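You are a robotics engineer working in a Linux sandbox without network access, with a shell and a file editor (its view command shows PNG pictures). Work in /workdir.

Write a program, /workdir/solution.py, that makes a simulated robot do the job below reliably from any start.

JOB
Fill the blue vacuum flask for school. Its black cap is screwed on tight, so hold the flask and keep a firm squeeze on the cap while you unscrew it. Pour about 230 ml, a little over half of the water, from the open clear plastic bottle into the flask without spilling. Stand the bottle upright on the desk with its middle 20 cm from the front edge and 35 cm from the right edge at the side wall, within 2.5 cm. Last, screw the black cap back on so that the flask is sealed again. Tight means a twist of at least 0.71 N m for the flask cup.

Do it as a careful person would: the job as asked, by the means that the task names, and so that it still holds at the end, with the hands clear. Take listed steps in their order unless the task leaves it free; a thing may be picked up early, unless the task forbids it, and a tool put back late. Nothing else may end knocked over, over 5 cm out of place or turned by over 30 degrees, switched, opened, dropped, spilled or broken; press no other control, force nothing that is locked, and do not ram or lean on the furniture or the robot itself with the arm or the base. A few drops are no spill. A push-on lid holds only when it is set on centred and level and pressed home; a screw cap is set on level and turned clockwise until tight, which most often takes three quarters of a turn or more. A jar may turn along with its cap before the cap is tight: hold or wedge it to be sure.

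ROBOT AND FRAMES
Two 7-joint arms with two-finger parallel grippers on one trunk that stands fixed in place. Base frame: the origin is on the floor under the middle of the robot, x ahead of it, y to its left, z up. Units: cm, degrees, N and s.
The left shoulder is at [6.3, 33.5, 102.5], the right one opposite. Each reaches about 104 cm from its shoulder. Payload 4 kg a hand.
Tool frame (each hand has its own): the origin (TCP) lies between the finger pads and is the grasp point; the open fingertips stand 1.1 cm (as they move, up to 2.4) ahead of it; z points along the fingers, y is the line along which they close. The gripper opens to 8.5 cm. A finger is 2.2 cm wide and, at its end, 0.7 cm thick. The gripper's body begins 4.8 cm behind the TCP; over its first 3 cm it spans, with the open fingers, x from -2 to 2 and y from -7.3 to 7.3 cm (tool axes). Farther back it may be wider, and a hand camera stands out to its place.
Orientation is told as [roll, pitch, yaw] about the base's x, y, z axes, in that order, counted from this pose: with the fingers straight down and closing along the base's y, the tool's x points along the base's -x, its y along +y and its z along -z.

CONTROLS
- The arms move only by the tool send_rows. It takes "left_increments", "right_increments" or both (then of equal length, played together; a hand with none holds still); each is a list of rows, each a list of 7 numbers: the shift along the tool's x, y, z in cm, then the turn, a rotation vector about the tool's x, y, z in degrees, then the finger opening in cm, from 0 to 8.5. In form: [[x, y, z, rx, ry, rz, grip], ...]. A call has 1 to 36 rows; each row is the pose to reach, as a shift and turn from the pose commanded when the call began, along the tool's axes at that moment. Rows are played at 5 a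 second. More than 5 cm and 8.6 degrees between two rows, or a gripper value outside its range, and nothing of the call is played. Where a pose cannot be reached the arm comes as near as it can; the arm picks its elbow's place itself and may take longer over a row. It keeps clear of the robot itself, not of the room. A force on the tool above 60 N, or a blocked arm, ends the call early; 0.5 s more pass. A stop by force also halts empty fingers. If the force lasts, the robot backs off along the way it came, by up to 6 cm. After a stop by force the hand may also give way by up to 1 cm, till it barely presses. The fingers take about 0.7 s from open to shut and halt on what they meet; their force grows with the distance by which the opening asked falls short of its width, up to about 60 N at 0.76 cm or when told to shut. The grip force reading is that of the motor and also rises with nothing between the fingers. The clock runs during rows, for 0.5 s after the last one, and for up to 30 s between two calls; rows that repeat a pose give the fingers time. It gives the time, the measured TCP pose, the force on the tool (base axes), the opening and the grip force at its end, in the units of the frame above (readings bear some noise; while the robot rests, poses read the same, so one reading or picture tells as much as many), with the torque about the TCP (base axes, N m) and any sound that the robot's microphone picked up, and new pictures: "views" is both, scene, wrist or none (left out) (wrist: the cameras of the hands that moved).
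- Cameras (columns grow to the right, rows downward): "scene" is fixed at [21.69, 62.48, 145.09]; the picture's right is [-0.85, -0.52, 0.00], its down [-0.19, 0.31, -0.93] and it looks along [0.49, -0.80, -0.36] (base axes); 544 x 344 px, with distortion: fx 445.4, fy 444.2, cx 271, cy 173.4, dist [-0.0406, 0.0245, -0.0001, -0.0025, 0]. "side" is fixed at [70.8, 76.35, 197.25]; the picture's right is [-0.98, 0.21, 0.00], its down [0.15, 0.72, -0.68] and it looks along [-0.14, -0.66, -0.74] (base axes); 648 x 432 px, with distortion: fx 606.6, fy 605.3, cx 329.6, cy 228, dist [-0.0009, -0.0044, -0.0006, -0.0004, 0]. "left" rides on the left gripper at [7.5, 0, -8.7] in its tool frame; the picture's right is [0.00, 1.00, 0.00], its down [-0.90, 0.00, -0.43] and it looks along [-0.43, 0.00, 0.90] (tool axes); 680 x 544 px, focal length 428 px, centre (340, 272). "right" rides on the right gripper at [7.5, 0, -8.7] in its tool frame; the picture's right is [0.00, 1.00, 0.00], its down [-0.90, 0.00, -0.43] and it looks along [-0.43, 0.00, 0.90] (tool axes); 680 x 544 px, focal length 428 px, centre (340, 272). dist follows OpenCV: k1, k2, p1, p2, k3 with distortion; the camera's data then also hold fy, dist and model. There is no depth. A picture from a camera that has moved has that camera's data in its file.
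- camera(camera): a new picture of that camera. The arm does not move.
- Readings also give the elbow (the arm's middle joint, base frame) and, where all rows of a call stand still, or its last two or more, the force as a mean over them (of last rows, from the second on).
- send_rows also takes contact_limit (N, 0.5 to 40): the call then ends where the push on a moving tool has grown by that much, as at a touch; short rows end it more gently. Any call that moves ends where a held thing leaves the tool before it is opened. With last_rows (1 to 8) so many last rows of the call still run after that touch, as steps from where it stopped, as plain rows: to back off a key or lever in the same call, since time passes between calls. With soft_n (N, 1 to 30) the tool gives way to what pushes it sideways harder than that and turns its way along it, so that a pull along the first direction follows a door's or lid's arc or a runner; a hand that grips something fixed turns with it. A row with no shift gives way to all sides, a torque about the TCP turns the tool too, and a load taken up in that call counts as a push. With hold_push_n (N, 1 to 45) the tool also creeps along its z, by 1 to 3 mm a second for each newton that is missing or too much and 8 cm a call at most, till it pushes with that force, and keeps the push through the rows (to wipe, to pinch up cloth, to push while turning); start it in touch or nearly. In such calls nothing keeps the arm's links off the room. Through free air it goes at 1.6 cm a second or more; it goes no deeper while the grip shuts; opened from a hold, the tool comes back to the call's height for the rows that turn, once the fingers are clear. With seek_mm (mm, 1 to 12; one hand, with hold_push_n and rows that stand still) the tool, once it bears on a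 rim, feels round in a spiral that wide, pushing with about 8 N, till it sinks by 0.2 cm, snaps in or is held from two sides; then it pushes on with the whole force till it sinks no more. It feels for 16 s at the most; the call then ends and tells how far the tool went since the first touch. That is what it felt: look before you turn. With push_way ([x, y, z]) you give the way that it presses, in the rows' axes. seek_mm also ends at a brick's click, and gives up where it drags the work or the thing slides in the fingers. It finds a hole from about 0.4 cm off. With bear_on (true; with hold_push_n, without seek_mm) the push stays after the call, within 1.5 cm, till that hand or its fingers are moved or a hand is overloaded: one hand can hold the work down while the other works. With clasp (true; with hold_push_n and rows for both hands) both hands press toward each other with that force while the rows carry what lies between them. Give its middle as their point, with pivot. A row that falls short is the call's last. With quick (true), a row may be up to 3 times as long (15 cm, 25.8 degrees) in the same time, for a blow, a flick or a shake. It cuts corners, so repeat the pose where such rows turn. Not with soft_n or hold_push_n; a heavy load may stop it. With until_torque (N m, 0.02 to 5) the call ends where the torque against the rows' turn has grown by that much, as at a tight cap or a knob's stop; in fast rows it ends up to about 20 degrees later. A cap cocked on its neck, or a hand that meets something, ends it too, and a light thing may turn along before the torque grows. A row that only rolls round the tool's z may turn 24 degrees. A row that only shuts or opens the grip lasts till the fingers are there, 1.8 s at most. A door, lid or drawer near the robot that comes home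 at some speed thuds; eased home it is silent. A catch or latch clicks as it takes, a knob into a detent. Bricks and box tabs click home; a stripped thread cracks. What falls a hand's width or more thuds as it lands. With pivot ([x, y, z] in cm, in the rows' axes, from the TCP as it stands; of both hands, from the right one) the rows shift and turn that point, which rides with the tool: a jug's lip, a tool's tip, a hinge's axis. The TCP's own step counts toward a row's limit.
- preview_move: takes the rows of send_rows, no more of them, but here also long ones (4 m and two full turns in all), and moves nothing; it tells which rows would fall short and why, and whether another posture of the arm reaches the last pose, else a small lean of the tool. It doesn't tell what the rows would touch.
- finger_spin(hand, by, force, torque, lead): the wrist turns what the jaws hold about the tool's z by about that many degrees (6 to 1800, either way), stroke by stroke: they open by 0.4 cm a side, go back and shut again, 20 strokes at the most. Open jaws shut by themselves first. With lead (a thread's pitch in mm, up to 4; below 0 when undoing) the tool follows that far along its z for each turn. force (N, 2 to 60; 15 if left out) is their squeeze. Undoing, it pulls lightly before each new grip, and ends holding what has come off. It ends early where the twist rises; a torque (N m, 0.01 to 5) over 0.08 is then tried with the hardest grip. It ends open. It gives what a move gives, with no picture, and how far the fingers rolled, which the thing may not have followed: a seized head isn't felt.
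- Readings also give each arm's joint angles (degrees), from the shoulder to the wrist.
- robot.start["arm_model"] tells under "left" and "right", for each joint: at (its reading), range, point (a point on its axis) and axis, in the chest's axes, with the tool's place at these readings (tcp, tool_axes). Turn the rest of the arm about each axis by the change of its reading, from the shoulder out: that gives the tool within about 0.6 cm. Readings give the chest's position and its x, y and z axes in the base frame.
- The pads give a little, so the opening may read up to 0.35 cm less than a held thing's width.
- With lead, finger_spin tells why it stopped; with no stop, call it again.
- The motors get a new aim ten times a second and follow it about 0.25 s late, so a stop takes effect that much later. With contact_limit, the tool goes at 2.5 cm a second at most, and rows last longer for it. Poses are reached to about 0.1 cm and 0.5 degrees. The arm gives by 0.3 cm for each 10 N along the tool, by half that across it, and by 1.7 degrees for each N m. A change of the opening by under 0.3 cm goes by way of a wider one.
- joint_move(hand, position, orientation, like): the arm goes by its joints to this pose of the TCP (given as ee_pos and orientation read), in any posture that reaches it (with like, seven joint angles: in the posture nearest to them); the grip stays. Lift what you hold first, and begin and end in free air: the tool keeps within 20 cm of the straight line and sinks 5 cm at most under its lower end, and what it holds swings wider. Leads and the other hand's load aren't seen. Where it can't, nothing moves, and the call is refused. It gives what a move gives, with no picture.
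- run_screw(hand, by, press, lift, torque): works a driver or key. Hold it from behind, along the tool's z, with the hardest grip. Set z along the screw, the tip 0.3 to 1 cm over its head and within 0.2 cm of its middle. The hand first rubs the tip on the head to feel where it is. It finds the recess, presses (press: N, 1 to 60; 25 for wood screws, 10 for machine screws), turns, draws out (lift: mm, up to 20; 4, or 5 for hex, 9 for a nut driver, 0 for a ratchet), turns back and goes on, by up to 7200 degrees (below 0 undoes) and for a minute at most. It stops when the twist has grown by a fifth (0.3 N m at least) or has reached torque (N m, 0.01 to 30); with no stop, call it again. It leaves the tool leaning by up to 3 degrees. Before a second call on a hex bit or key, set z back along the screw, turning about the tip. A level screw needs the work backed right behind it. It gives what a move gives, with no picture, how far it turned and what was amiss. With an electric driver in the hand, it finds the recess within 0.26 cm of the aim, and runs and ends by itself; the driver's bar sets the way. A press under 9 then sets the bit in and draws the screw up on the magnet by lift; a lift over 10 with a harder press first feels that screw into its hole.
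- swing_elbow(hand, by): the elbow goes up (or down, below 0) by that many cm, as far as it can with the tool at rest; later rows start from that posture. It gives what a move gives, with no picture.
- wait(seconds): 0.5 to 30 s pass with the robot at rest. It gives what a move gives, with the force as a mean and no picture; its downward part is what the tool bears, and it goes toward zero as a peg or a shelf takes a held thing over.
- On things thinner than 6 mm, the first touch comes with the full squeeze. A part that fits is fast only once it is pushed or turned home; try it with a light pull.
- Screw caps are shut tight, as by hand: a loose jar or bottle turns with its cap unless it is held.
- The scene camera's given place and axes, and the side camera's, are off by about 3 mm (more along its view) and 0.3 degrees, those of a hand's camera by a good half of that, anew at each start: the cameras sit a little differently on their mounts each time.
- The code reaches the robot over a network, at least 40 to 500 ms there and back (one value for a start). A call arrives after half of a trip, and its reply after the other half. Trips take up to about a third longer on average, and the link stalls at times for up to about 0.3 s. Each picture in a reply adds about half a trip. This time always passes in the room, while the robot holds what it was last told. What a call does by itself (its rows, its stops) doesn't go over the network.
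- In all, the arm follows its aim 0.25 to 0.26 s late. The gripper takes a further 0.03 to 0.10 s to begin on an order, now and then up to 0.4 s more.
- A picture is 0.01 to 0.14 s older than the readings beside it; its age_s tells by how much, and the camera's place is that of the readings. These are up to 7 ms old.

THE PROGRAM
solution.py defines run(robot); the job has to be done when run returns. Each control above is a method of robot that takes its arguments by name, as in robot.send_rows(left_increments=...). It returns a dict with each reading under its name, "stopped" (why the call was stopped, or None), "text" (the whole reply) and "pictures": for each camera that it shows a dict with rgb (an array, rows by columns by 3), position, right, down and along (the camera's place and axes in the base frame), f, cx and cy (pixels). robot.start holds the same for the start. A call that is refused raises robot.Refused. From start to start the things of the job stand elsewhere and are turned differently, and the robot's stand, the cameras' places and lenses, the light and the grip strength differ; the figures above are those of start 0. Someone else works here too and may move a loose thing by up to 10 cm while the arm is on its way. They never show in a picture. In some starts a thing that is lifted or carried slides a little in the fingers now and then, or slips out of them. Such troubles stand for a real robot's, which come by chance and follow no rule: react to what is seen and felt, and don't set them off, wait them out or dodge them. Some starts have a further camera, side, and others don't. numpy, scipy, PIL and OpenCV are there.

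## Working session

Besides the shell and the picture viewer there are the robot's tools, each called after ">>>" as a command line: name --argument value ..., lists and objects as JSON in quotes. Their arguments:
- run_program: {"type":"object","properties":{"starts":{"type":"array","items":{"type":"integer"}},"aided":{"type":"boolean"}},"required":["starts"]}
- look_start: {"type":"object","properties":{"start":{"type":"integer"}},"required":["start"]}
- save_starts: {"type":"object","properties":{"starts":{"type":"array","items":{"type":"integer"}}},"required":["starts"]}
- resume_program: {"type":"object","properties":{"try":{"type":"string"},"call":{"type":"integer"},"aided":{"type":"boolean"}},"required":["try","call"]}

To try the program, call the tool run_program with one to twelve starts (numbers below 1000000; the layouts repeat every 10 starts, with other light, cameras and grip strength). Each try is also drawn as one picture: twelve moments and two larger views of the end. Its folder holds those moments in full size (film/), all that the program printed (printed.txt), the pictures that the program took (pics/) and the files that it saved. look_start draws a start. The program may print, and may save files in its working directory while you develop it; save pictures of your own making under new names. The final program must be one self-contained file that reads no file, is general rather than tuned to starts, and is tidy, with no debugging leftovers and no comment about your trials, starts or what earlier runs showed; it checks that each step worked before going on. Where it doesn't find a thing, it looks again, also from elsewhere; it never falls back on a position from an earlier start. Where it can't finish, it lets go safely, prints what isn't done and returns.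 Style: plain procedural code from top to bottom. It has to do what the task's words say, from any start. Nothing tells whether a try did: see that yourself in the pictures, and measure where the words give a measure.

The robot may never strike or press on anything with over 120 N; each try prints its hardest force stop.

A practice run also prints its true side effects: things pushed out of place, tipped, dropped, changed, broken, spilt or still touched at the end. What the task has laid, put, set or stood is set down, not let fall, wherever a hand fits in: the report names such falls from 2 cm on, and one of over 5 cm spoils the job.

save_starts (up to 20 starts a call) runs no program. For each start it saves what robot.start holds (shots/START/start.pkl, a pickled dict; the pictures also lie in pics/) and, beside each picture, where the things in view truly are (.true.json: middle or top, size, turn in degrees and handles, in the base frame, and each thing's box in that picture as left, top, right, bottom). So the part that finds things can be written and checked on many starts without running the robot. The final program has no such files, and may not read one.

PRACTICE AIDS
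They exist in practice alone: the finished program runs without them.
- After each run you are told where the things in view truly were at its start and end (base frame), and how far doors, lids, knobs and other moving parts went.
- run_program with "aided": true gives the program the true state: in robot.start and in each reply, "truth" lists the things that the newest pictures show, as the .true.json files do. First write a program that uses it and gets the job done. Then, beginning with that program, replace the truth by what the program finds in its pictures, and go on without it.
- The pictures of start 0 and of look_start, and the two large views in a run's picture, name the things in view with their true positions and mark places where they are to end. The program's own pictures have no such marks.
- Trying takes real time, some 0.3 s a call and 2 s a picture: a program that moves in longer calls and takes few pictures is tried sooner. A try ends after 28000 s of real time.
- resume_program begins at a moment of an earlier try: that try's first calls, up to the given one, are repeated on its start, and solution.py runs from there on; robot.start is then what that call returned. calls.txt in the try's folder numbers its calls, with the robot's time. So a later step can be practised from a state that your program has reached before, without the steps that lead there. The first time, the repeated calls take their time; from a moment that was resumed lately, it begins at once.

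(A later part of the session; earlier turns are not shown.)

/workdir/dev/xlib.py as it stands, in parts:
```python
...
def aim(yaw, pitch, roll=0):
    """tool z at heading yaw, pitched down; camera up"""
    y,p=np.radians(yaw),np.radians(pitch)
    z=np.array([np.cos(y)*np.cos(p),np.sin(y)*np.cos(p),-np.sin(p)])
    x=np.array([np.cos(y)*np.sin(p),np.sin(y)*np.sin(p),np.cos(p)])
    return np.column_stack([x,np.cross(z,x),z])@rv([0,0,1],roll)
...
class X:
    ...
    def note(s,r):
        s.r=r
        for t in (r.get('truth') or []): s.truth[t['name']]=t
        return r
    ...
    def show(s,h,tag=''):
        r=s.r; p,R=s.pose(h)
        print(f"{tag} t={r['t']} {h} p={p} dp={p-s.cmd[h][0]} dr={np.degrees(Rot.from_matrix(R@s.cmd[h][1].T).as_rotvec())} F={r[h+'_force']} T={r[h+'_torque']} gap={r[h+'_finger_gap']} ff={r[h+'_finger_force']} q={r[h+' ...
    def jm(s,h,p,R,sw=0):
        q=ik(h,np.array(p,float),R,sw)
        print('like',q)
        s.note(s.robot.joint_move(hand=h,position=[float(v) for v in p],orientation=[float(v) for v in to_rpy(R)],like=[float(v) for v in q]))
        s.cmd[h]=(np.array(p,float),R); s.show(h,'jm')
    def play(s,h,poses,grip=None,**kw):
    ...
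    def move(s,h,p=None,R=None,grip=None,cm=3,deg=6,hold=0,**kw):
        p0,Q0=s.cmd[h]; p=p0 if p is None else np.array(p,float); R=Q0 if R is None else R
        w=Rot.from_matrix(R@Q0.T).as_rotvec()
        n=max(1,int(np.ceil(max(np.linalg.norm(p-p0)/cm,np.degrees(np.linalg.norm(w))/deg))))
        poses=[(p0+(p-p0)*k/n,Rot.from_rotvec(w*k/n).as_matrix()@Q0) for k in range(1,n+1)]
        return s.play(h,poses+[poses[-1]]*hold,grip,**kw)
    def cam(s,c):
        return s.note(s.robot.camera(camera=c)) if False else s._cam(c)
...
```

```bash
cd /workdir; cut -c1-200 runs/006*/printed.txt; ls runs/006*/pics; tail -3 runs/006*/calls.txt
```

```text
pull 115 real 18 t=55.6 right p=[ 71.33  15.99 102.13] dp=[ 0.03 -0.01 -0.37] dr=[-0.11 -0.04  0.02] F=[0.1, 0.2, -5.5] T=[0.05, -0.09, -0.02] gap=7.29 ff=48.3 q=[23.0, 53.4, -2.1, 46.8, -45.4, 53.6, 
     [-0.15, 0.84, -4.82] [71.21, 16.22, 88.29] [-0.6, -1.0, 2.4] []
pull 175 real 35 t=62.4 right p=[ 71.32  16.07 102.18] dp=[ 0.02  0.07 -0.37] dr=[-0.05 -0.19 -0.13] F=[-0.2, 1.1, -6.0] T=[0.05, -0.06, 0.01] gap=7.23 ff=48.4 q=[23.4, 53.2, -1.1, 47.1, -46.5, 53.6, 
     [-0.05, 0.69, -4.7] [71.21, 16.22, 88.29] [-0.4, -1.5, 3.5] []
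pull 235 real 50 t=69.2 right p=[ 71.33  16.07 102.21] dp=[ 0.03  0.07 -0.39] dr=[-0.11 -0.04  0.12] F=[-1.1, 0.5, -5.8] T=[-0.1, -0.05, 0.07] gap=7.34 ff=48.9 q=[24.0, 53.3, 0.8, 46.7, -48.0, 54.5, 7
     [-0.12, 0.66, -4.05] [71.2, 16.23, 88.23] [0.2, 0.1, 2.4] []
pull 295 real 68 t=76.0 right p=[ 71.34  16.05 102.23] dp=[ 0.04  0.05 -0.42] dr=[-0.1   0.03 -0.1 ] F=[-1.8, 1.2, -6.0] T=[-0.04, -0.12, -0.09] gap=7.32 ff=48.7 q=[24.6, 53.3, 2.4, 46.7, -49.4, 54.9,
     [-0.72, 0.65, -4.83] [71.21, 16.21, 88.28] [1.2, -0.2, 2.5] []
pull 355 real 83 t=83.0 right p=[ 71.35  16.06 102.24] dp=[ 0.05  0.06 -0.46] dr=[-0.05  0.21 -0.17] F=[-1.3, 1.2, -7.9] T=[-0.03, -0.07, -0.08] gap=7.21 ff=48.9 q=[24.9, 53.3, 3.2, 46.6, -50.2, 55.3,
     [-1.02, 0.52, -6.36] [71.19, 16.2, 88.22] [0.9, 0.3, 4.2] []
pull 415 real 98 t=89.9 right p=[ 71.28  15.97 102.68] dp=[-0.02 -0.03 -0.07] dr=[-0.14  0.24 -0.07] F=[-1.0, -0.5, -1.1] T=[0.04, -0.05, -0.03] gap=7.4 ff=48.6 q=[25.3, 53.1, 4.4, 46.3, -50.9, 56.2, 
     [-0.18, 0.17, -0.59] [71.15, 16.22, 88.2] [0.4, -0.9, 3.8] []
{'name': 'flask cup', 'centre': [71.3, 16.0, 102.0], 'size': [7.4, 7.2, 6.6], 'yaw': -69.0, 'tilt': 0, 'foot_top_z': [98.7, 105.4]} 100.15473508834839
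up 1 t=91.9 right p=[ 71.38  15.94 103.18] dp=[ 0.08 -0.06 -0.07] dr=[-0.14  0.24 -0.07] F=[-0.2, -0.8, -0.3] T=[0.02, 0.03, -0.01] gap=7.4 ff=48.4 q=[25.2, 53.0, 4.6, 45.4, -50.6, 56.8, 70.8] stop=No
up 2 t=93.5 right p=[ 71.37  15.93 104.22] dp=[ 0.07 -0.07 -0.03] dr=[-0.16  0.18 -0.15] F=[-0.1, -0.3, -1.0] T=[-0.01, -0.01, 0.0] gap=7.4 ff=48.2 q=[25.3, 52.8, 4.9, 44.1, -50.1, 58.0, 69.5] stop=No
up 3 t=95.0 right p=[ 71.29  15.96 105.24] dp=[-0.01 -0.04 -0.01] dr=[-0.16  0.18 -0.15] F=[-0.2, 0.2, 0.3] T=[0.02, -0.01, 0.01] gap=7.4 ff=48.7 q=[25.4, 52.4, 5.2, 43.0, -49.6, 59.0, 68.2] stop=None
up 4 t=96.7 right p=[ 71.28  16.08 106.25] dp=[-0.02  0.08  0.  ] dr=[-0.16  0.18 -0.15] F=[0.0, 0.4, -0.7] T=[-0.03, 0.0, -0.02] gap=7.4 ff=48.0 q=[25.5, 52.3, 5.5, 41.3, -49.1, 60.2, 66.7] stop=None
up 5 t=98.4 right p=[ 71.35  16.05 107.17] dp=[ 0.05  0.05 -0.08] dr=[-0.14  0.24 -0.07] F=[0.0, 1.5, 0.2] T=[0.01, 0.04, -0.01] gap=7.4 ff=48.6 q=[25.5, 52.4, 5.7, 39.5, -48.6, 61.5, 65.4] stop=None
up 6.5 t=100.2 right p=[ 71.35  16.14 108.64] dp=[ 0.05  0.14 -0.11] dr=[-0.14  0.24 -0.07] F=[-0.2, 0.5, 0.5] T=[0.02, 0.01, 0.01] gap=7.4 ff=48.3 q=[25.6, 52.5, 6.1, 36.6, -47.9, 63.5, 63.1] stop=No
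[0.03, 0.16, -0.56] 135.42765998840332
{'name': 'flask cup', 'centre': [64.5, 0.4, 110.6], 'size': [7.4, 7.2, 6.6], 'yaw': -77.0, 'tilt': 15, 'foot_top_z': [106.1, 115.1]}
{'name': 'vacuum flask', 'centre': [71.3, 16.1, 90.7], 'size': [7.6, 7.6, 25.3], 'yaw': -117.0, 'tilt': 0, 'foot_top_z': [78.0, 103.3]}
035_right.json
035_right.png
048_right.json
048_right.png
056_right.json
056_right.png
056_scene.json
056_scene.png
057_side.json
057_side.png
40 102.5 s send_rows
41 103.1 s camera
42 107.1 s wait
```

```bash
cd /workdir; cat > dev/mont.py <<'E'
import sys
from PIL import Image, ImageDraw
out,cols,scale=sys.argv[1],int(sys.argv[2]),float(sys.argv[3]); fs=sys.argv[4:]
ims=[Image.open(f).convert('RGB') for f in fs]
ims=[im.resize((int(im.width*scale),int(im.height*scale)),Image.LANCZOS) for im in ims]
w=max(i.width for i in ims); h=max(i.height for i in ims)
M=Image.new('RGB',(w*cols,h*((len(ims)+cols-1)//cols)))
for i,im in enumerate(ims):
    ImageDraw.Draw(im).text((3,3),fs[i].replace('runs/','').replace('pics/',''),fill=(255,255,0)); M.paste(im,((i%cols)*w,(i//cols)*h))
M.save(out)
E
python3 dev/mont.py pics/a.png 3 0.9 runs/006*/pics/056_right.png runs/006*/pics/056_scene.png runs/006*/pics/057_side.png runs/004*/pics/003_left.png runs/004*/pics/005_left.png runs/004*/pics/008_right.png
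```

```text
(no output)
```

View /workdir/pics/a.png

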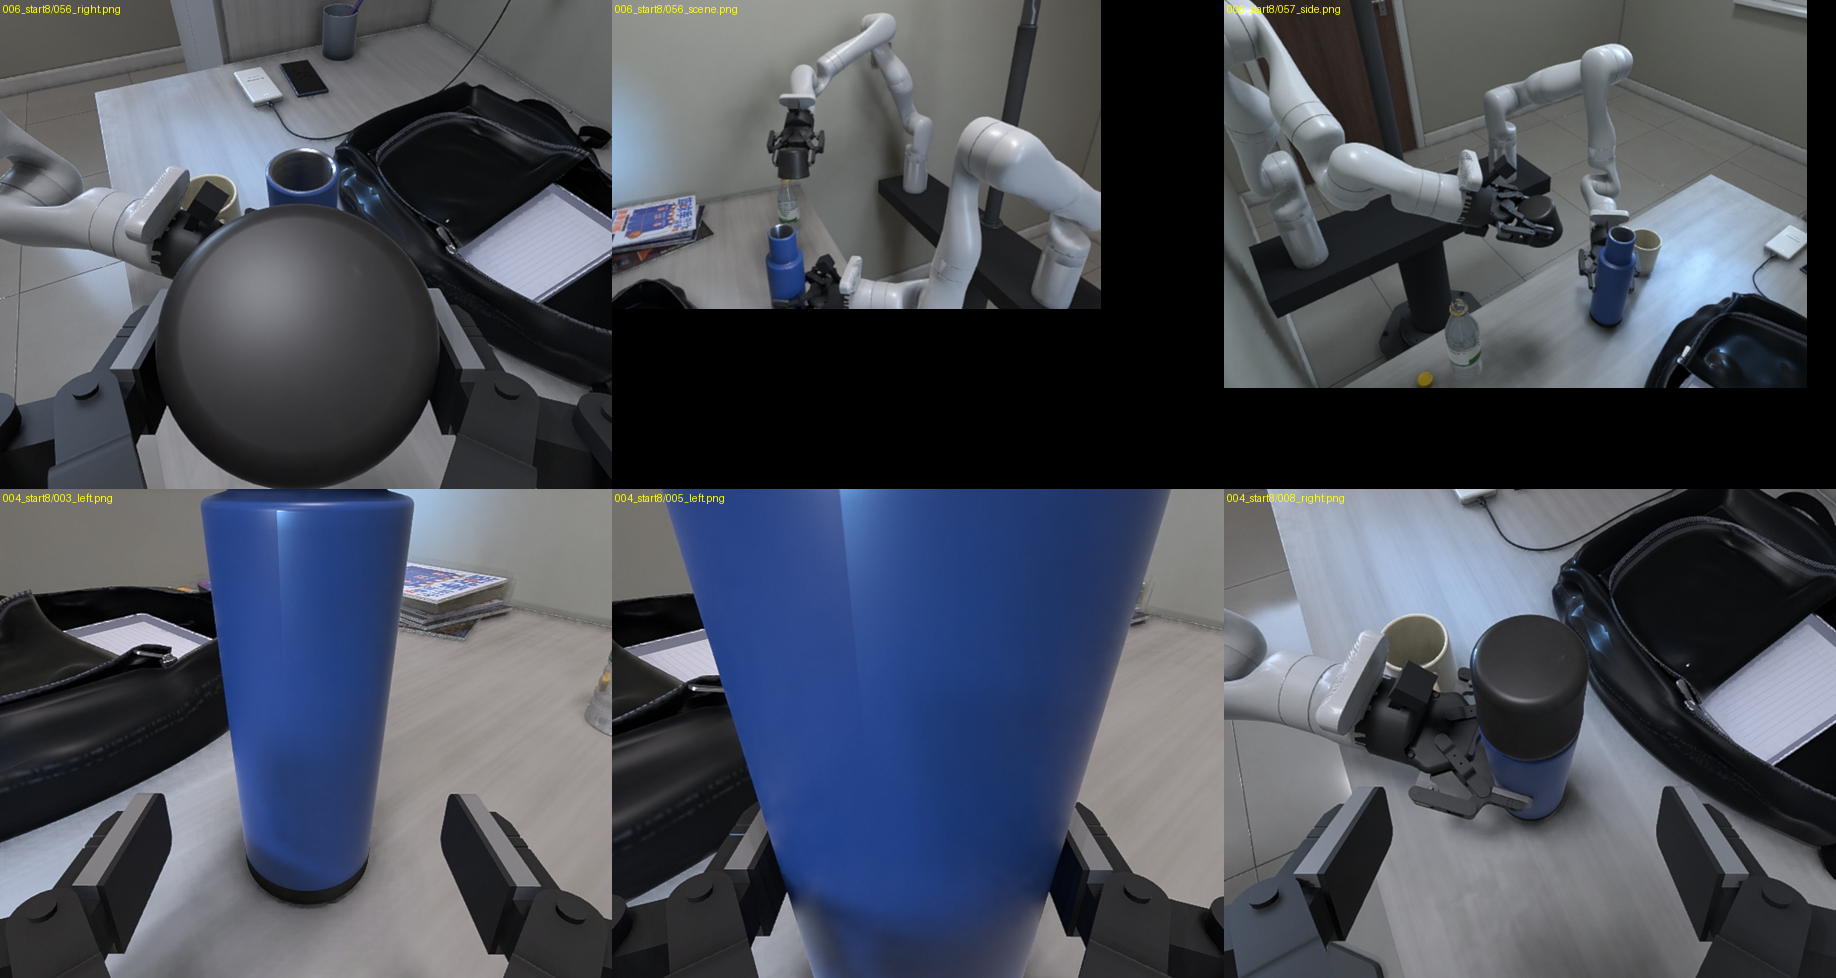

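```bash
cd /workdir; cat > dev/e3.py <<'E'
import time
def extra(r): return [l for l in r['text'].split('\n') if not l.startswith(('left','right','chest','t:'))]
def run(robot):
    x=X(robot); t0=time.time()
    F=np.array([71.3,16,0]); B=np.array([63.5,-16.7,0])
    def weigh(s,tag):
        r=x.note(robot.wait(seconds=s)); print(tag,'W',r['right_mean force'],r['right_torque'],'L',r['left_mean force'],extra(r))
    x.move('right',[68,-1,100],aim(45,40))
    x.move('right',[68,-1,83],cm=3)
    x.move('right',[68,-1,81.9],cm=0.5,hold=2); x.show('right','capdown'); print(x.r['right_mean force'])
    x.move('right',grip=8.5)
    x.move('right',x.cmd['right'][0]+[-4,-4,12],views='wrist'); print(x.truth['flask cup'])
    x.move('right',[60,-6,108],aim(15,20))
    Rb=aim(-12,0); pb=B+[0,0,90]
    x.jm('right',pb-Rb[:,2]*10+[0,0,8],Rb)
    x.move('right',pb-Rb[:,2]*10,views='wrist'); x.show('right','pre')
    weigh(2,'empty'); weigh(2,'empty')
    x.move('right',pb,cm=2); x.move('right',grip=5.9,hold=2,views='wrist'); x.show('right','grip')
    x.move('right',pb+[0,0,2],cm=1)
    weigh(2,'full'); weigh(2,'full')
    x.move('right',pb+[0,0,14],cm=2)
    yaw=20
    def pour(tilt,h):
        R=aim(yaw,0,-tilt); d=-aim(yaw,0)[:,1]
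        lip=F+[0,0,103.3+h]-0.7*d
        return lip-R@np.array([9.3,-1.2,0]),R
    p,R=pour(50,2.7)
    x.move('right',[p[0],p[1]-4,104],aim(yaw,0),cm=2); x.show('right','near')
    weigh(2,'full')
    x.move('right',p+[0,0,3],R,cm=1,deg=5); x.move('right',p,R,cm=1,views='both'); x.show('right','50'); x.cam('side')
    weigh(2,'t50'); w0=x.r['right_mean force'][2]
    for tilt in range(56,100,3):
        p,R=pour(tilt,np.interp(tilt,[50,80],[2.7,1.5]))
        x.move('right',p,R,deg=1.5,hold=3); print(tilt,x.r['right_mean force'],extra(x.r))
        weigh(1,f't{tilt}')
        if tilt==77: x.cam('right'); x.cam('side')
        if x.r['right_mean force'][2]-w0>2.2: break
    x.cam('right'); x.cam('scene'); weigh(2,'end')
    x.play('right',[pour(t,np.interp(t,[50,80],[2.7,1.5])) for t in np.linspace(tilt,50,8)])
    weigh(2,'back'); weigh(2,'back')
    print(x.truth['water bottle'],time.time()-t0)
E
cat dev/xlib.py dev/e3.py > solution.py
```

```text
(no output)
```

>>> resume_program --try "006_start8" --call 42 --aided true

```text
start 8: the program ran to its end; ended at 231 s after 60 calls; force stops 0; side effects: flask is still touched; picture: runs/007_start8/film.png
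truly, at the start (base frame, cm): vacuum flask middle [71.3, 16.0, 90.6], turned -122.0 degrees; water bottle middle [63.5, -16.7, 88.6], turned 144.0 degrees; desk front strip top [65.5, 19.0, 78.0], turned -90.0 degrees; flask cup middle [71.3, 16.0, 101.2], turned -122.0 degrees
truly, at the end (base frame, cm): vacuum flask middle [71.3, 16.1, 90.6], turned -117.0 degrees; water bottle middle [63.5, -17.0, 88.6], turned 147.0 degrees; flask cup middle [68.0, -1.2, 81.3], turned -99.0 degrees; mug middle [65.5, 32.7, 82.7], turned -90.0 degrees; backpack zip pull middle [90.4, 17.1, 85.8], turned to 24.9 degrees (shut 0.0, open 175.0); backpack zip slider middle [90.7, 15.5, 84.7], turned -78.0 degrees; document case lid middle [103.8, 22.7, 81.7], turned to -0.0 degrees (shut 0.0, open 175.0); green exercise book cover middle [103.5, 22.7, 79.5], turned to -0.0 degrees (shut 0.0, open 180.0); A4 writing pad middle [103.9, 22.7, 80.5], turned -83.0 degrees; clear document case middle [103.9, 22.7, 80.7], turned -83.0 degrees; backpack middle [106.2, 24.7, 81.0]; lid middle [61.0, -25.0, 78.6], turned -90.0 degrees
truly, parts that move: backpack zip pull turns from 0 (shut) to 175 (open) degrees: 24.9 at the start, 24.9 to 24.9 on the way, 24.9 at the end; document case lid turns from 0 (shut) to 175 (open) degrees: -0 at the start, -0 to -0 on the way, -0 at the end; green exercise book cover turns from 0 (shut) to 180 (open) degrees: -0 at the start, -0 to -0 on the way, -0 at the end; dark brown magazine cover turns from 0 (shut) to 180 (open) degrees: -0 at the start, -0 to -0 on the way, -0 at the end
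0.12, 3.02] [0.07, 0.03, 0.05] L [0.1, 0.45, 2.17] []
full W [-0.6, -0.06, 3.29] [-0.01, -0.04, 0.02] L [0.02, 0.13, 2.17] []
near t=151.0 right p=[ 74.3    4.01 104.02] dp=[0.06 0.09 0.02] dr=[-0.09 -0.29 -0.2 ] F=[-0.3, 0.8, 0.2] T=[-0.04, 0.05, -0.05] gap=5.95 ff=0.1 q=[39.2, 47.7, 8.0, 101.5, -16.4, -58.7, 2.8] stop=None
full W [-0.04, 0.01, 0.05] [0.04, 0.05, 0.0] L [-0.25, -0.05, 0.18] []
50 t=158.2 right p=[ 74.38   7.95 100.92] dp=[ 0.14  0.03 -0.02] dr=[ 0.21 -0.   -0.06] F=[0.6, 0.4, -0.2] T=[-0.01, 0.02, 0.02] gap=5.94 ff=0.2 q=[53.6, 55.1, 25.8, 97.0, -21.2, -54.5, 40.6] stop=None
t50 W [0.07, 0.01, -0.04] [0.0, 0.01, 0.03] L [-0.25, 0.05, -0.1] []
56 [-0.29, -0.09, -0.26] []
t56 W [0.08, 0.09, 0.04] [0.05, -0.01, 0.04] L [-0.2, -0.14, -0.01] []
59 [-0.19, -0.13, 0.25] []
t59 W [0.01, -0.09, -0.12] [-0.02, 0.0, -0.01] L [0.0, -0.07, 0.21] []
62 [0.01, -0.02, 0.09] []
t62 W [0.05, -0.05, -0.18] [0.02, -0.03, 0.01] L [-0.02, 0.28, 0.15] []
65 [-0.11, 0.13, 0.07] []
t65 W [0.08, -0.07, -0.01] [0.01, 0.03, 0.02] L [-0.36, 0.03, 0.09] []
68 [0.11, 0.04, 0.04] []
t68 W [0.13, 0.08, -0.17] [0.02, 0.01, -0.01] L [-0.05, 0.28, -0.07] []
71 [0.24, 0.22, -0.2] []
t71 W [0.03, -0.15, 0.06] [-0.02, 0.01, -0.02] L [-0.22, 0.15, -0.06] []
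74 [-0.25, -0.05, 0.14] []
t74 W [-0.05, -0.26, 0.15] [0.03, 0.05, -0.02] L [0.01, -0.03, -0.06] []
77 [-0.28, -0.05, 0.01] []
t77 W [0.32, -0.07, 0.02] [0.01, 0.0, 0.01] L [-0.42, -0.1, 0.05] []
80 [0.4, 0.03, 0.07] []
t80 W [-0.14, -0.14, -0.08] [-0.01, -0.01, 0.04] L [-0.01, 0.09, -0.03] []
83 [0.19, -0.24, -0.13] []
t83 W [-0.21, -0.16, -0.17] [0.01, 0.03, -0.04] L [-0.09, 0.09, 0.04] []
86 [0.22, -0.02, -0.09] []
t86 W [0.03, -0.06, -0.25] [0.03, 0.01, -0.02] L [-0.28, 0.08, -0.06] []
89 [0.03, 0.37, 0.08] []
t89 W [-0.12, 0.1, 0.02] [0.0, 0.02, 0.01] L [0.03, 0.09, 0.13] []
92 [0.09, 0.03, -0.05] []
t92 W [0.02, -0.06, 0.26] [0.01, -0.02, 0.0] L [-0.07, 0.16, 0.13] []
95 [-0.03, -0.19, -0.23] []
t95 W [0.13, 0.01, -0.04] [-0.03, -0.04, -0.03] L [0.01, 0.1, -0.06] []
98 [-0.11, 0.42, 0.2] []
t98 W [-0.01, 0.06, -0.06] [-0.03, 0.0, 0.02] L [0.04, 0.11, 0.13] []
end W [-0.04, 0.06, -0.11] [0.0, 0.0, -0.03] L [-0.17, 0.16, 0.16] []
back W [-0.08, 0.0, 0.01] [-0.03, 0.05, -0.01] L [-0.28, 0.09, 0.06] []
back W [0.04, -0.05, -0.08] [0.0, 0.02, 0.01] L [-0.07, 0.08, 0.0] []
{'name': 'water bottle', 'centre': [63.5, -17.0, 88.6], 'size': [6.4, 6.4, 21.3], 'yaw': 147.0, 'tilt': 0, 'foot_top_z': [78.0, 99.3]} 190.86758494377136
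```

```bash
cd /workdir; cut -c1-230 runs/007*/printed.txt | head -20; ls runs/007*/pics/*.png; tail -3 runs/007*/calls.txt
```

```text
capdown t=111.7 right p=[67.98 -1.24 81.86] dp=[-0.02 -0.24 -0.04] dr=[-0.05 -0.05  0.02] F=[0.7, 0.1, -0.2] T=[0.0, -0.01, 0.01] gap=7.34 ff=48.8 q=[24.0, 50.5, 8.8, 101.0, -126.9, 31.4, 143.8] stop=None
[0.05, -0.41, 0.07]
{'name': 'flask cup', 'centre': [68.0, -1.2, 81.3], 'size': [7.4, 7.2, 6.6], 'yaw': -99.0, 'tilt': 0, 'foot_top_z': [78.0, 84.6]}
like [ 54.89  50.32   0.   133.45 -66.94 -91.48  -3.47]
jm t=127.3 right p=[ 53.71 -14.67  98.02] dp=[-0.01 -0.05  0.02] dr=[ 0.04  0.09 -0.1 ] F=[1.2, -0.1, -0.7] T=[-0.01, 0.01, 0.02] gap=8.5 ff=0.1 q=[56.0, 50.1, 1.7, 133.4, -67.0, -90.1, -3.8] stop=None
pre t=128.7 right p=[ 53.66 -14.72  90.04] dp=[-0.06 -0.1   0.04] dr=[ 0.  -0.  -0.1] F=[-1.0, 0.1, -0.7] T=[-0.04, -0.03, -0.03] gap=8.5 ff=0.1 q=[56.5, 64.6, 2.3, 129.7, -67.9, -93.6, -14.0] stop=None
empty W [-0.15, -0.04, 0.07] [0.0, 0.02, 0.02] L [-0.2, 0.33, 2.16] []
empty W [0.08, 0.04, 0.15] [0.03, 0.02, -0.02] L [-0.15, 0.35, 2.24] []
grip t=138.0 right p=[ 63.52 -16.72  90.05] dp=[ 0.02 -0.02  0.05] dr=[ 0.07  0.07 -0.1 ] F=[0.1, 1.5, -0.6] T=[0.01, 0.0, 0.03] gap=6.17 ff=10.8 q=[46.4, 63.4, 8.9, 120.8, -53.9, -85.8, -7.9] stop=None
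full W [-0.72, -0.12, 3.02] [0.07, 0.03, 0.05] L [0.1, 0.45, 2.17] []
full W [-0.6, -0.06, 3.29] [-0.01, -0.04, 0.02] L [0.02, 0.13, 2.17] []
near t=151.0 right p=[ 74.3    4.01 104.02] dp=[0.06 0.09 0.02] dr=[-0.09 -0.29 -0.2 ] F=[-0.3, 0.8, 0.2] T=[-0.04, 0.05, -0.05] gap=5.95 ff=0.1 q=[39.2, 47.7, 8.0, 101.5, -16.4, -58.7, 2.8] stop=None
full W [-0.04, 0.01, 0.05] [0.04, 0.05, 0.0] L [-0.25, -0.05, 0.18] []
50 t=158.2 right p=[ 74.38   7.95 100.92] dp=[ 0.14  0.03 -0.02] dr=[ 0.21 -0.   -0.06] F=[0.6, 0.4, -0.2] T=[-0.01, 0.02, 0.02] gap=5.94 ff=0.2 q=[53.6, 55.1, 25.8, 97.0, -21.2, -54.5, 40.6] stop=None
t50 W [0.07, 0.01, -0.04] [0.0, 0.01, 0.03] L [-0.25, 0.05, -0.1] []
56 [-0.29, -0.09, -0.26] []
t56 W [0.08, 0.09, 0.04] [0.05, -0.01, 0.04] L [-0.2, -0.14, -0.01] []
59 [-0.19, -0.13, 0.25] []
t59 W [0.01, -0.09, -0.12] [-0.02, 0.0, -0.01] L [0.0, -0.07, 0.21] []
62 [0.01, -0.02, 0.09] []
runs/007_start8/pics/066_right.png
runs/007_start8/pics/071_right.png
runs/007_start8/pics/076_right.png
runs/007_start8/pics/086_right.png
runs/007_start8/pics/086_scene.png
runs/007_start8/pics/087_side.png
runs/007_start8/pics/108_right.png
runs/007_start8/pics/109_side.png
runs/007_start8/pics/126_right.png
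runs/007_start8/pics/127_scene.png
100 225.3 s send_rows
101 228.1 s wait
102 230.9 s wait
```

```bash
cd /workdir; python3 dev/mont.py pics/a.png 3 0.9 runs/007*/pics/066_right.png runs/007*/pics/071_right.png runs/007*/pics/076_right.png runs/007*/pics/108_right.png runs/007*/pics/109_side.png runs/007*/pics/127_scene.png; sed -n 43,62p runs/007*/calls.txt
```

```text
43 107.6 s send_rows
44 109.8 s send_rows
45 111.7 s send_rows
46 112.9 s send_rows
47 114.7 s send_rows
48 117.3 s send_rows
49 127.3 s joint_move
50 128.7 s send_rows
51 131.7 s wait
52 134.5 s wait
53 136.3 s send_rows
54 138.0 s send_rows
55 139.9 s send_rows
56 142.8 s wait
57 145.6 s wait
58 147.8 s send_rows
59 151.0 s send_rows
60 153.8 s wait
61 156.8 s send_rows
62 158.2 s send_rows
```

View /workdir/pics/a.png

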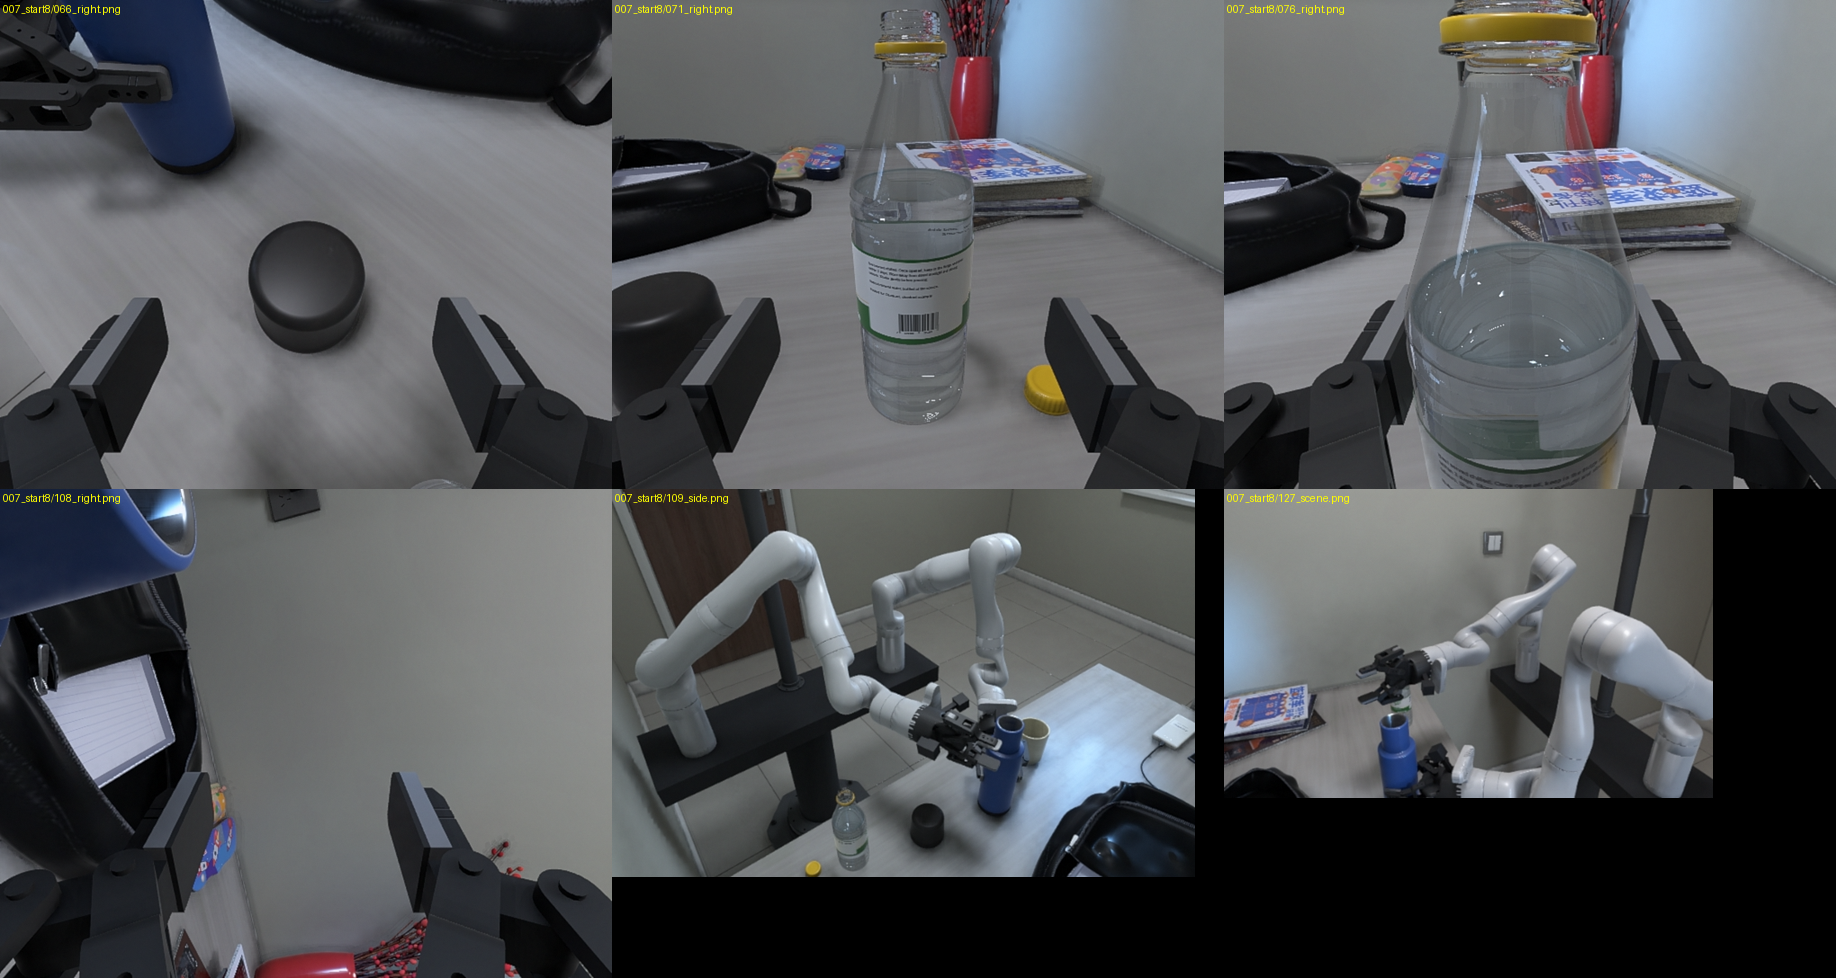

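```bash
cd /workdir; cat > dev/vlib.py <<'E'
import numpy as np, json, cv2
from PIL import Image
def load(path):
    c=json.load(open(path.replace('.png','.json'))); c={k:(np.array(v) if isinstance(v,list) else v) for k,v in c.items()}
    c['rgb']=np.array(Image.open(path).convert('RGB')); return c
def proj(c,P):
    d=np.asarray(P,float)-c['position']; z=d@c['along']
    return np.stack([c['cx']+c['f']*(d@c['right'])/z,c['cy']+c['f']*(d@c['down'])/z],-1)
def unroll(c,xy,z0=77,z1=106,w=5,s=36):
    """picture resampled on the upright plane through the axis, facing the camera"""
    a=np.array([*xy,0.])-c['position']; a[2]=0; D=np.linalg.norm(a); a/=D; n=np.array([a[1],-a[0],0])
    zz,uu=np.meshgrid(np.arange(z1,z0,-1/s),np.arange(-w,w,1/s),indexing='ij')
    P=np.array([*xy,0.])+uu[...,None]*n+zz[...,None]*np.array([0,0,1.])
    q=proj(c,P).astype(np.float32); im=cv2.remap(c['rgb'],q[...,0],q[...,1],cv2.INTER_CUBIC)
    for z in range(z0+1,z1):
        y=int((z1-z)*s); cv2.line(im,(0,y),(14,y),(255,255,0),1); cv2.line(im,(im.shape[1]-14,y),(im.shape[1],y),(255,255,0),1); cv2.putText(im,str(z-78),(15,y+4),0,0.4,(255,255,0),1)
        for u in range(-w+1,w): cv2.circle(im,(int((u+w)*s),y),1,(255,0,0),-1)
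    return im
E
python3 - <<'E'
import sys; sys.path.insert(0,'dev')
from vlib import *
a=unroll(load('runs/007_start8/pics/071_right.png'),(63.5,-16.7))
b=unroll(load('runs/004_start8/pics/003_left.png'),(71.3,16.0))
c=unroll(load('runs/007_start8/pics/127_scene.png'),(71.3,16.1))
d=unroll(load('runs/007_start8/pics/108_right.png'),(71.3,16.1))
Image.fromarray(np.hstack([a,b,c,d])).save('pics/a.png')
print(load('runs/007_start8/pics/071_right.png')['position'],load('runs/004_start8/pics/003_left.png')['position'])
E
```

```text
[ 45.07 -12.9   97.46] [58.69 26.49 97.83]
```

View /workdir/pics/a.png

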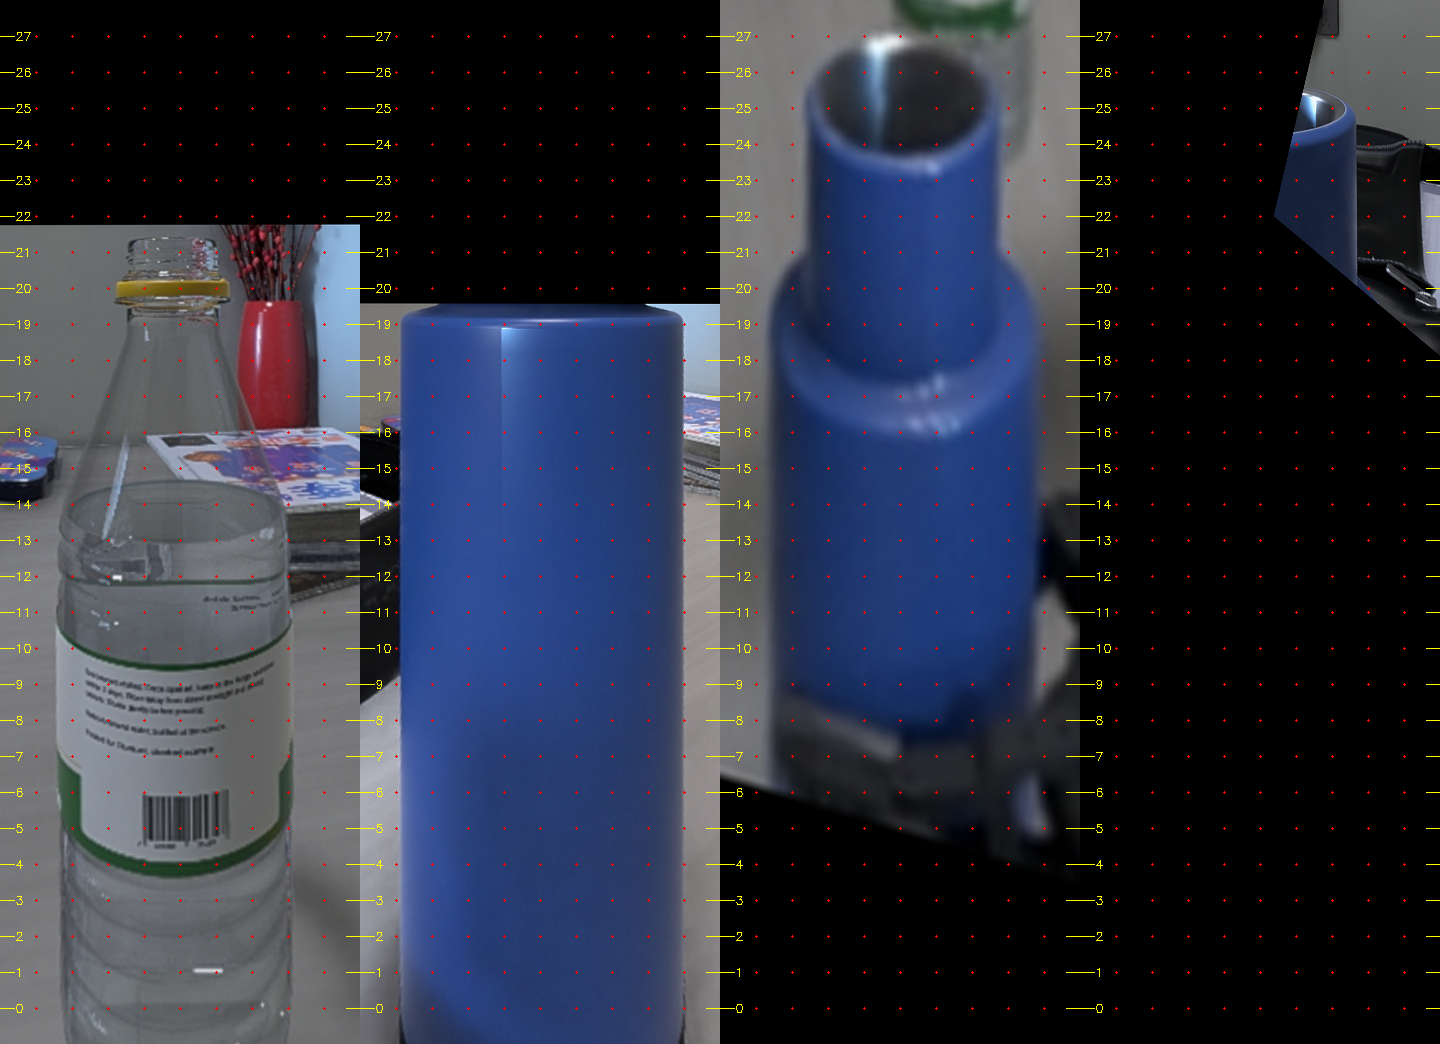

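```bash
cd /workdir; python3 - <<'E'
s=open('dev/e3.py').read()
a=s.index("    x.move('right',[68,-1,100]"); b=s.index("    x.move('right',pb+[0,0,2],cm=1)")
s=s[:a]+"""    Rb=aim(-12,0); pb=B+[0,0,90]
    x.cmd['right']=(pb,Rb)
    for g in (5.6,5.3,0):
        x.move('right',grip=g,hold=2); x.show('right','grip')
"""+s[b:]
s=s.replace("    weigh(2,'full'); weigh(2,'full')\n","    weigh(2,'full'); weigh(2,'full'); x.cam('right'); print(x.truth['water bottle'])\n    if x.r['right_mean force'][2]>-3: return\n")
s=s.replace("range(56,100,3)","[56,60,64,68,71,74,77,79,81,83,85,87,89]")
open('dev/e3b.py','w').write(s)
E
cat dev/xlib.py dev/e3b.py > solution.py
```

```text
(no output)
```

>>> resume_program --try "007_start8" --call 54 --aided true

```text
start 8: the program ran to its end; ended at 226 s after 48 calls; force stops 0; side effects: water bottle tipped; flask is still touched; water bottle is still touched; picture: runs/008_start8/film.png
truly, at the start (base frame, cm): vacuum flask middle [71.3, 16.0, 90.6], turned -122.0 degrees; water bottle middle [63.5, -16.7, 88.6], turned 144.0 degrees; desk front strip top [65.5, 19.0, 78.0], turned -90.0 degrees; flask cup middle [71.3, 16.0, 101.2], turned -122.0 degrees
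truly, at the end (base frame, cm): vacuum flask middle [71.3, 16.1, 90.6], turned -117.0 degrees; water bottle middle [74.5, 6.8, 99.9], turned -170.0 degrees; flask cup middle [68.0, -1.2, 81.3], turned -99.0 degrees; backpack zip pull middle [90.4, 17.1, 85.8], turned to 24.9 degrees (shut 0.0, open 175.0); mug middle [65.5, 32.7, 82.7], turned -90.0 degrees; backpack zip slider middle [90.7, 15.5, 84.7], turned -78.0 degrees; document case lid middle [103.8, 22.7, 81.7], turned to -0.0 degrees (shut 0.0, open 175.0); green exercise book cover middle [103.5, 22.7, 79.5], turned to -0.0 degrees (shut 0.0, open 180.0); A4 writing pad middle [103.9, 22.7, 80.5], turned -83.0 degrees; clear document case middle [103.9, 22.7, 80.7], turned -83.0 degrees; backpack middle [106.2, 24.7, 81.0]; lid middle [61.0, -25.0, 78.6], turned -90.0 degrees
truly, parts that move: backpack zip pull turns from 0 (shut) to 175 (open) degrees: 24.9 at the start, 24.9 to 24.9 on the way, 24.9 at the end; document case lid turns from 0 (shut) to 175 (open) degrees: -0 at the start, -0 to -0 on the way, -0 at the end; green exercise book cover turns from 0 (shut) to 180 (open) degrees: -0 at the start, -0 to -0 on the way, -0 at the end; dark brown magazine cover turns from 0 (shut) to 180 (open) degrees: -0 at the start, -0 to -0 on the way, -0 at the end
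.2, 63.4, 8.5, 120.7, -54.0, -86.2, -7.6] stop=None
full W [-0.12, 0.17, -4.06] [0.0, 0.02, 0.02] L [-0.42, 0.41, 2.5] []
full W [0.08, -0.06, -4.16] [-0.01, -0.01, 0.01] L [-0.21, 0.28, 2.38] []
{'name': 'water bottle', 'centre': [63.4, -16.7, 90.5], 'size': [6.4, 6.4, 21.3], 'yaw': 145.0, 'tilt': 0, 'foot_top_z': [79.8, 101.2]}
near t=154.7 right p=[ 74.39   3.77 103.9 ] dp=[ 0.15 -0.15 -0.1 ] dr=[-0.38 -0.12 -0.3 ] F=[-0.7, 0.1, -4.4] T=[0.04, -0.05, -0.03] gap=5.92 ff=46.4 q=[39.3, 47.7, 8.6, 101.6, -16.2, -58.4, 2.5] stop=None
full W [-0.04, 0.07, -4.13] [0.02, 0.02, -0.05] L [-0.24, 0.01, 2.74] []
50 t=161.9 right p=[ 74.3    7.98 100.88] dp=[ 0.06  0.06 -0.06] dr=[0.19 0.07 0.  ] F=[0.1, 0.0, -2.9] T=[0.11, 0.04, -0.03] gap=5.85 ff=43.5 q=[53.9, 55.2, 26.2, 97.1, -20.9, -54.4, 40.1] stop=None
t50 W [-0.05, 0.09, -4.12] [0.17, 0.06, 0.02] L [-0.16, 0.25, 2.57] []
56 [-0.06, 0.1, -4.05] []
t56 W [-0.3, 0.0, -4.33] [0.16, 0.04, -0.02] L [-0.03, 0.21, 2.86] []
60 [0.11, 0.22, -3.82] []
t60 W [0.09, 0.27, -3.85] [0.17, 0.06, 0.0] L [-0.12, 0.03, 2.57] []
64 [-0.24, 0.07, -3.96] []
t64 W [0.29, 0.32, -4.14] [0.17, 0.05, -0.02] L [-0.07, 0.27, 2.71] []
68 [-0.21, -0.03, -4.16] []
t68 W [0.13, 0.33, -4.07] [0.21, 0.09, 0.01] L [-0.28, 0.21, 2.63] []
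71 [0.11, 0.11, -4.08] []
t71 W [-0.15, -0.1, -4.23] [0.19, 0.05, 0.01] L [-0.13, 0.24, 2.74] []
74 [-0.21, 0.32, -4.33] []
t74 W [0.0, 0.32, -4.11] [0.17, 0.07, 0.0] L [-0.23, 0.21, 2.52] []
77 [0.15, -0.08, -4.23] []
t77 W [-0.08, 0.12, -4.14] [0.19, 0.05, 0.0] L [0.0, 0.06, 2.47] []
79 [0.08, -0.08, -4.31] []
t79 W [0.13, 0.0, -3.99] [0.15, 0.07, 0.01] L [0.04, 0.27, 2.49] []
81 [0.08, -0.09, -3.88] []
t81 W [-0.36, 0.26, -3.72] [0.16, 0.06, 0.0] L [0.07, 0.14, 2.41] []
83 [0.18, 0.09, -3.76] []
t83 W [0.04, 0.04, -3.5] [0.17, 0.08, -0.02] L [-0.18, 0.24, 2.41] []
85 [0.02, -0.2, -3.09] []
t85 W [-0.18, 0.25, -3.0] [0.09, 0.03, 0.01] L [-0.26, 0.07, 2.46] []
87 [-0.07, -0.34, -2.59] []
t87 W [0.1, 0.14, -2.61] [0.06, 0.02, 0.0] L [-0.12, 0.02, 2.32] []
89 [0.41, -0.11, -2.26] []
t89 W [0.08, 0.04, -2.35] [0.09, 0.04, 0.01] L [-0.16, 0.45, 2.22] []
end W [-0.04, -0.05, -2.14] [0.03, 0.07, 0.01] L [-0.07, 0.52, 2.29] []
back W [0.08, 0.0, -1.86] [0.1, 0.05, -0.02] L [-0.3, 0.52, 2.38] []
back W [-0.05, 0.06, -2.08] [0.09, 0.02, -0.01] L [-0.18, 0.6, 2.16] []
{'name': 'water bottle', 'centre': [74.5, 6.8, 99.9], 'size': [6.4, 6.4, 21.3], 'yaw': -170.0, 'tilt': 50, 'foot_top_z': [90.1, 109.8]} 1157.2433605194092
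```

```bash
cd /workdir; cut -c1-230 runs/008*/printed.txt | head -12; ls runs/008*/pics/*.png; tail -3 runs/008*/calls.txt
```

```text
grip t=138.0 right p=[ 63.54 -16.73  90.14] dp=[ 0.04 -0.03  0.14] dr=[ 0.04 -0.09 -0.2 ] F=[-0.3, -0.3, 3.7] T=[-0.09, -0.11, -0.04] gap=6.05 ff=23.2 q=[46.1, 63.3, 8.5, 120.7, -53.9, -86.1, -7.6] stop=None
grip t=140.0 right p=[ 63.53 -16.73  90.14] dp=[ 0.03 -0.03  0.14] dr=[-0.01 -0.1  -0.2 ] F=[0.8, 0.6, 2.9] T=[0.03, -0.02, -0.02] gap=5.99 ff=30.6 q=[46.1, 63.4, 8.5, 120.7, -53.9, -86.2, -7.6] stop=None
grip t=141.4 right p=[ 63.51 -16.72  90.14] dp=[ 0.01 -0.02  0.14] dr=[-0.01 -0.1  -0.2 ] F=[-0.5, 0.5, 3.6] T=[-0.1, 0.06, -0.01] gap=5.93 ff=44.8 q=[46.2, 63.4, 8.5, 120.7, -54.0, -86.2, -7.6] stop=None
full W [-0.12, 0.17, -4.06] [0.0, 0.02, 0.02] L [-0.42, 0.41, 2.5] []
full W [0.08, -0.06, -4.16] [-0.01, -0.01, 0.01] L [-0.21, 0.28, 2.38] []
{'name': 'water bottle', 'centre': [63.4, -16.7, 90.5], 'size': [6.4, 6.4, 21.3], 'yaw': 145.0, 'tilt': 0, 'foot_top_z': [79.8, 101.2]}
near t=154.7 right p=[ 74.39   3.77 103.9 ] dp=[ 0.15 -0.15 -0.1 ] dr=[-0.38 -0.12 -0.3 ] F=[-0.7, 0.1, -4.4] T=[0.04, -0.05, -0.03] gap=5.92 ff=46.4 q=[39.3, 47.7, 8.6, 101.6, -16.2, -58.4, 2.5] stop=None
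full W [-0.04, 0.07, -4.13] [0.02, 0.02, -0.05] L [-0.24, 0.01, 2.74] []
50 t=161.9 right p=[ 74.3    7.98 100.88] dp=[ 0.06  0.06 -0.06] dr=[0.19 0.07 0.  ] F=[0.1, 0.0, -2.9] T=[0.11, 0.04, -0.03] gap=5.85 ff=43.5 q=[53.9, 55.2, 26.2, 97.1, -20.9, -54.4, 40.1] stop=None
t50 W [-0.05, 0.09, -4.12] [0.17, 0.06, 0.02] L [-0.16, 0.25, 2.57] []
56 [-0.06, 0.1, -4.05] []
t56 W [-0.3, 0.0, -4.33] [0.16, 0.04, -0.02] L [-0.03, 0.21, 2.86] []
runs/008_start8/pics/078_right.png
runs/008_start8/pics/087_right.png
runs/008_start8/pics/093_right.png
runs/008_start8/pics/093_scene.png
runs/008_start8/pics/094_side.png
runs/008_start8/pics/113_right.png
runs/008_start8/pics/114_side.png
runs/008_start8/pics/128_right.png
runs/008_start8/pics/130_scene.png
100 220.5 s send_rows
101 223.4 s wait
102 226.2 s wait
```

```bash
cd /workdir; python3 dev/mont.py pics/a.png 3 0.9 runs/008*/pics/078_right.png runs/008*/pics/093_right.png runs/008*/pics/113_right.png runs/008*/pics/128_right.png runs/008*/pics/114_side.png runs/008*/pics/130_scene.png; ls -l --time-style=full-iso runs/008*/pics/*.png | awk '{print $7,$9}'; uptime
```

```text
00:00:00.000000000 runs/008_start8/pics/078_right.png
00:00:00.000000000 runs/008_start8/pics/087_right.png
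00:00:00.000000000 runs/008_start8/pics/093_right.png
00:00:00.000000000 runs/008_start8/pics/093_scene.png
00:00:00.000000000 runs/008_start8/pics/094_side.png
00:00:00.000000000 runs/008_start8/pics/113_right.png
00:00:00.000000000 runs/008_start8/pics/114_side.png
00:00:00.000000000 runs/008_start8/pics/128_right.png
00:00:00.000000000 runs/008_start8/pics/130_scene.png
 19:35:34 up 59 min,  0 users,  load average: 0.01, 0.01, 0.00
```

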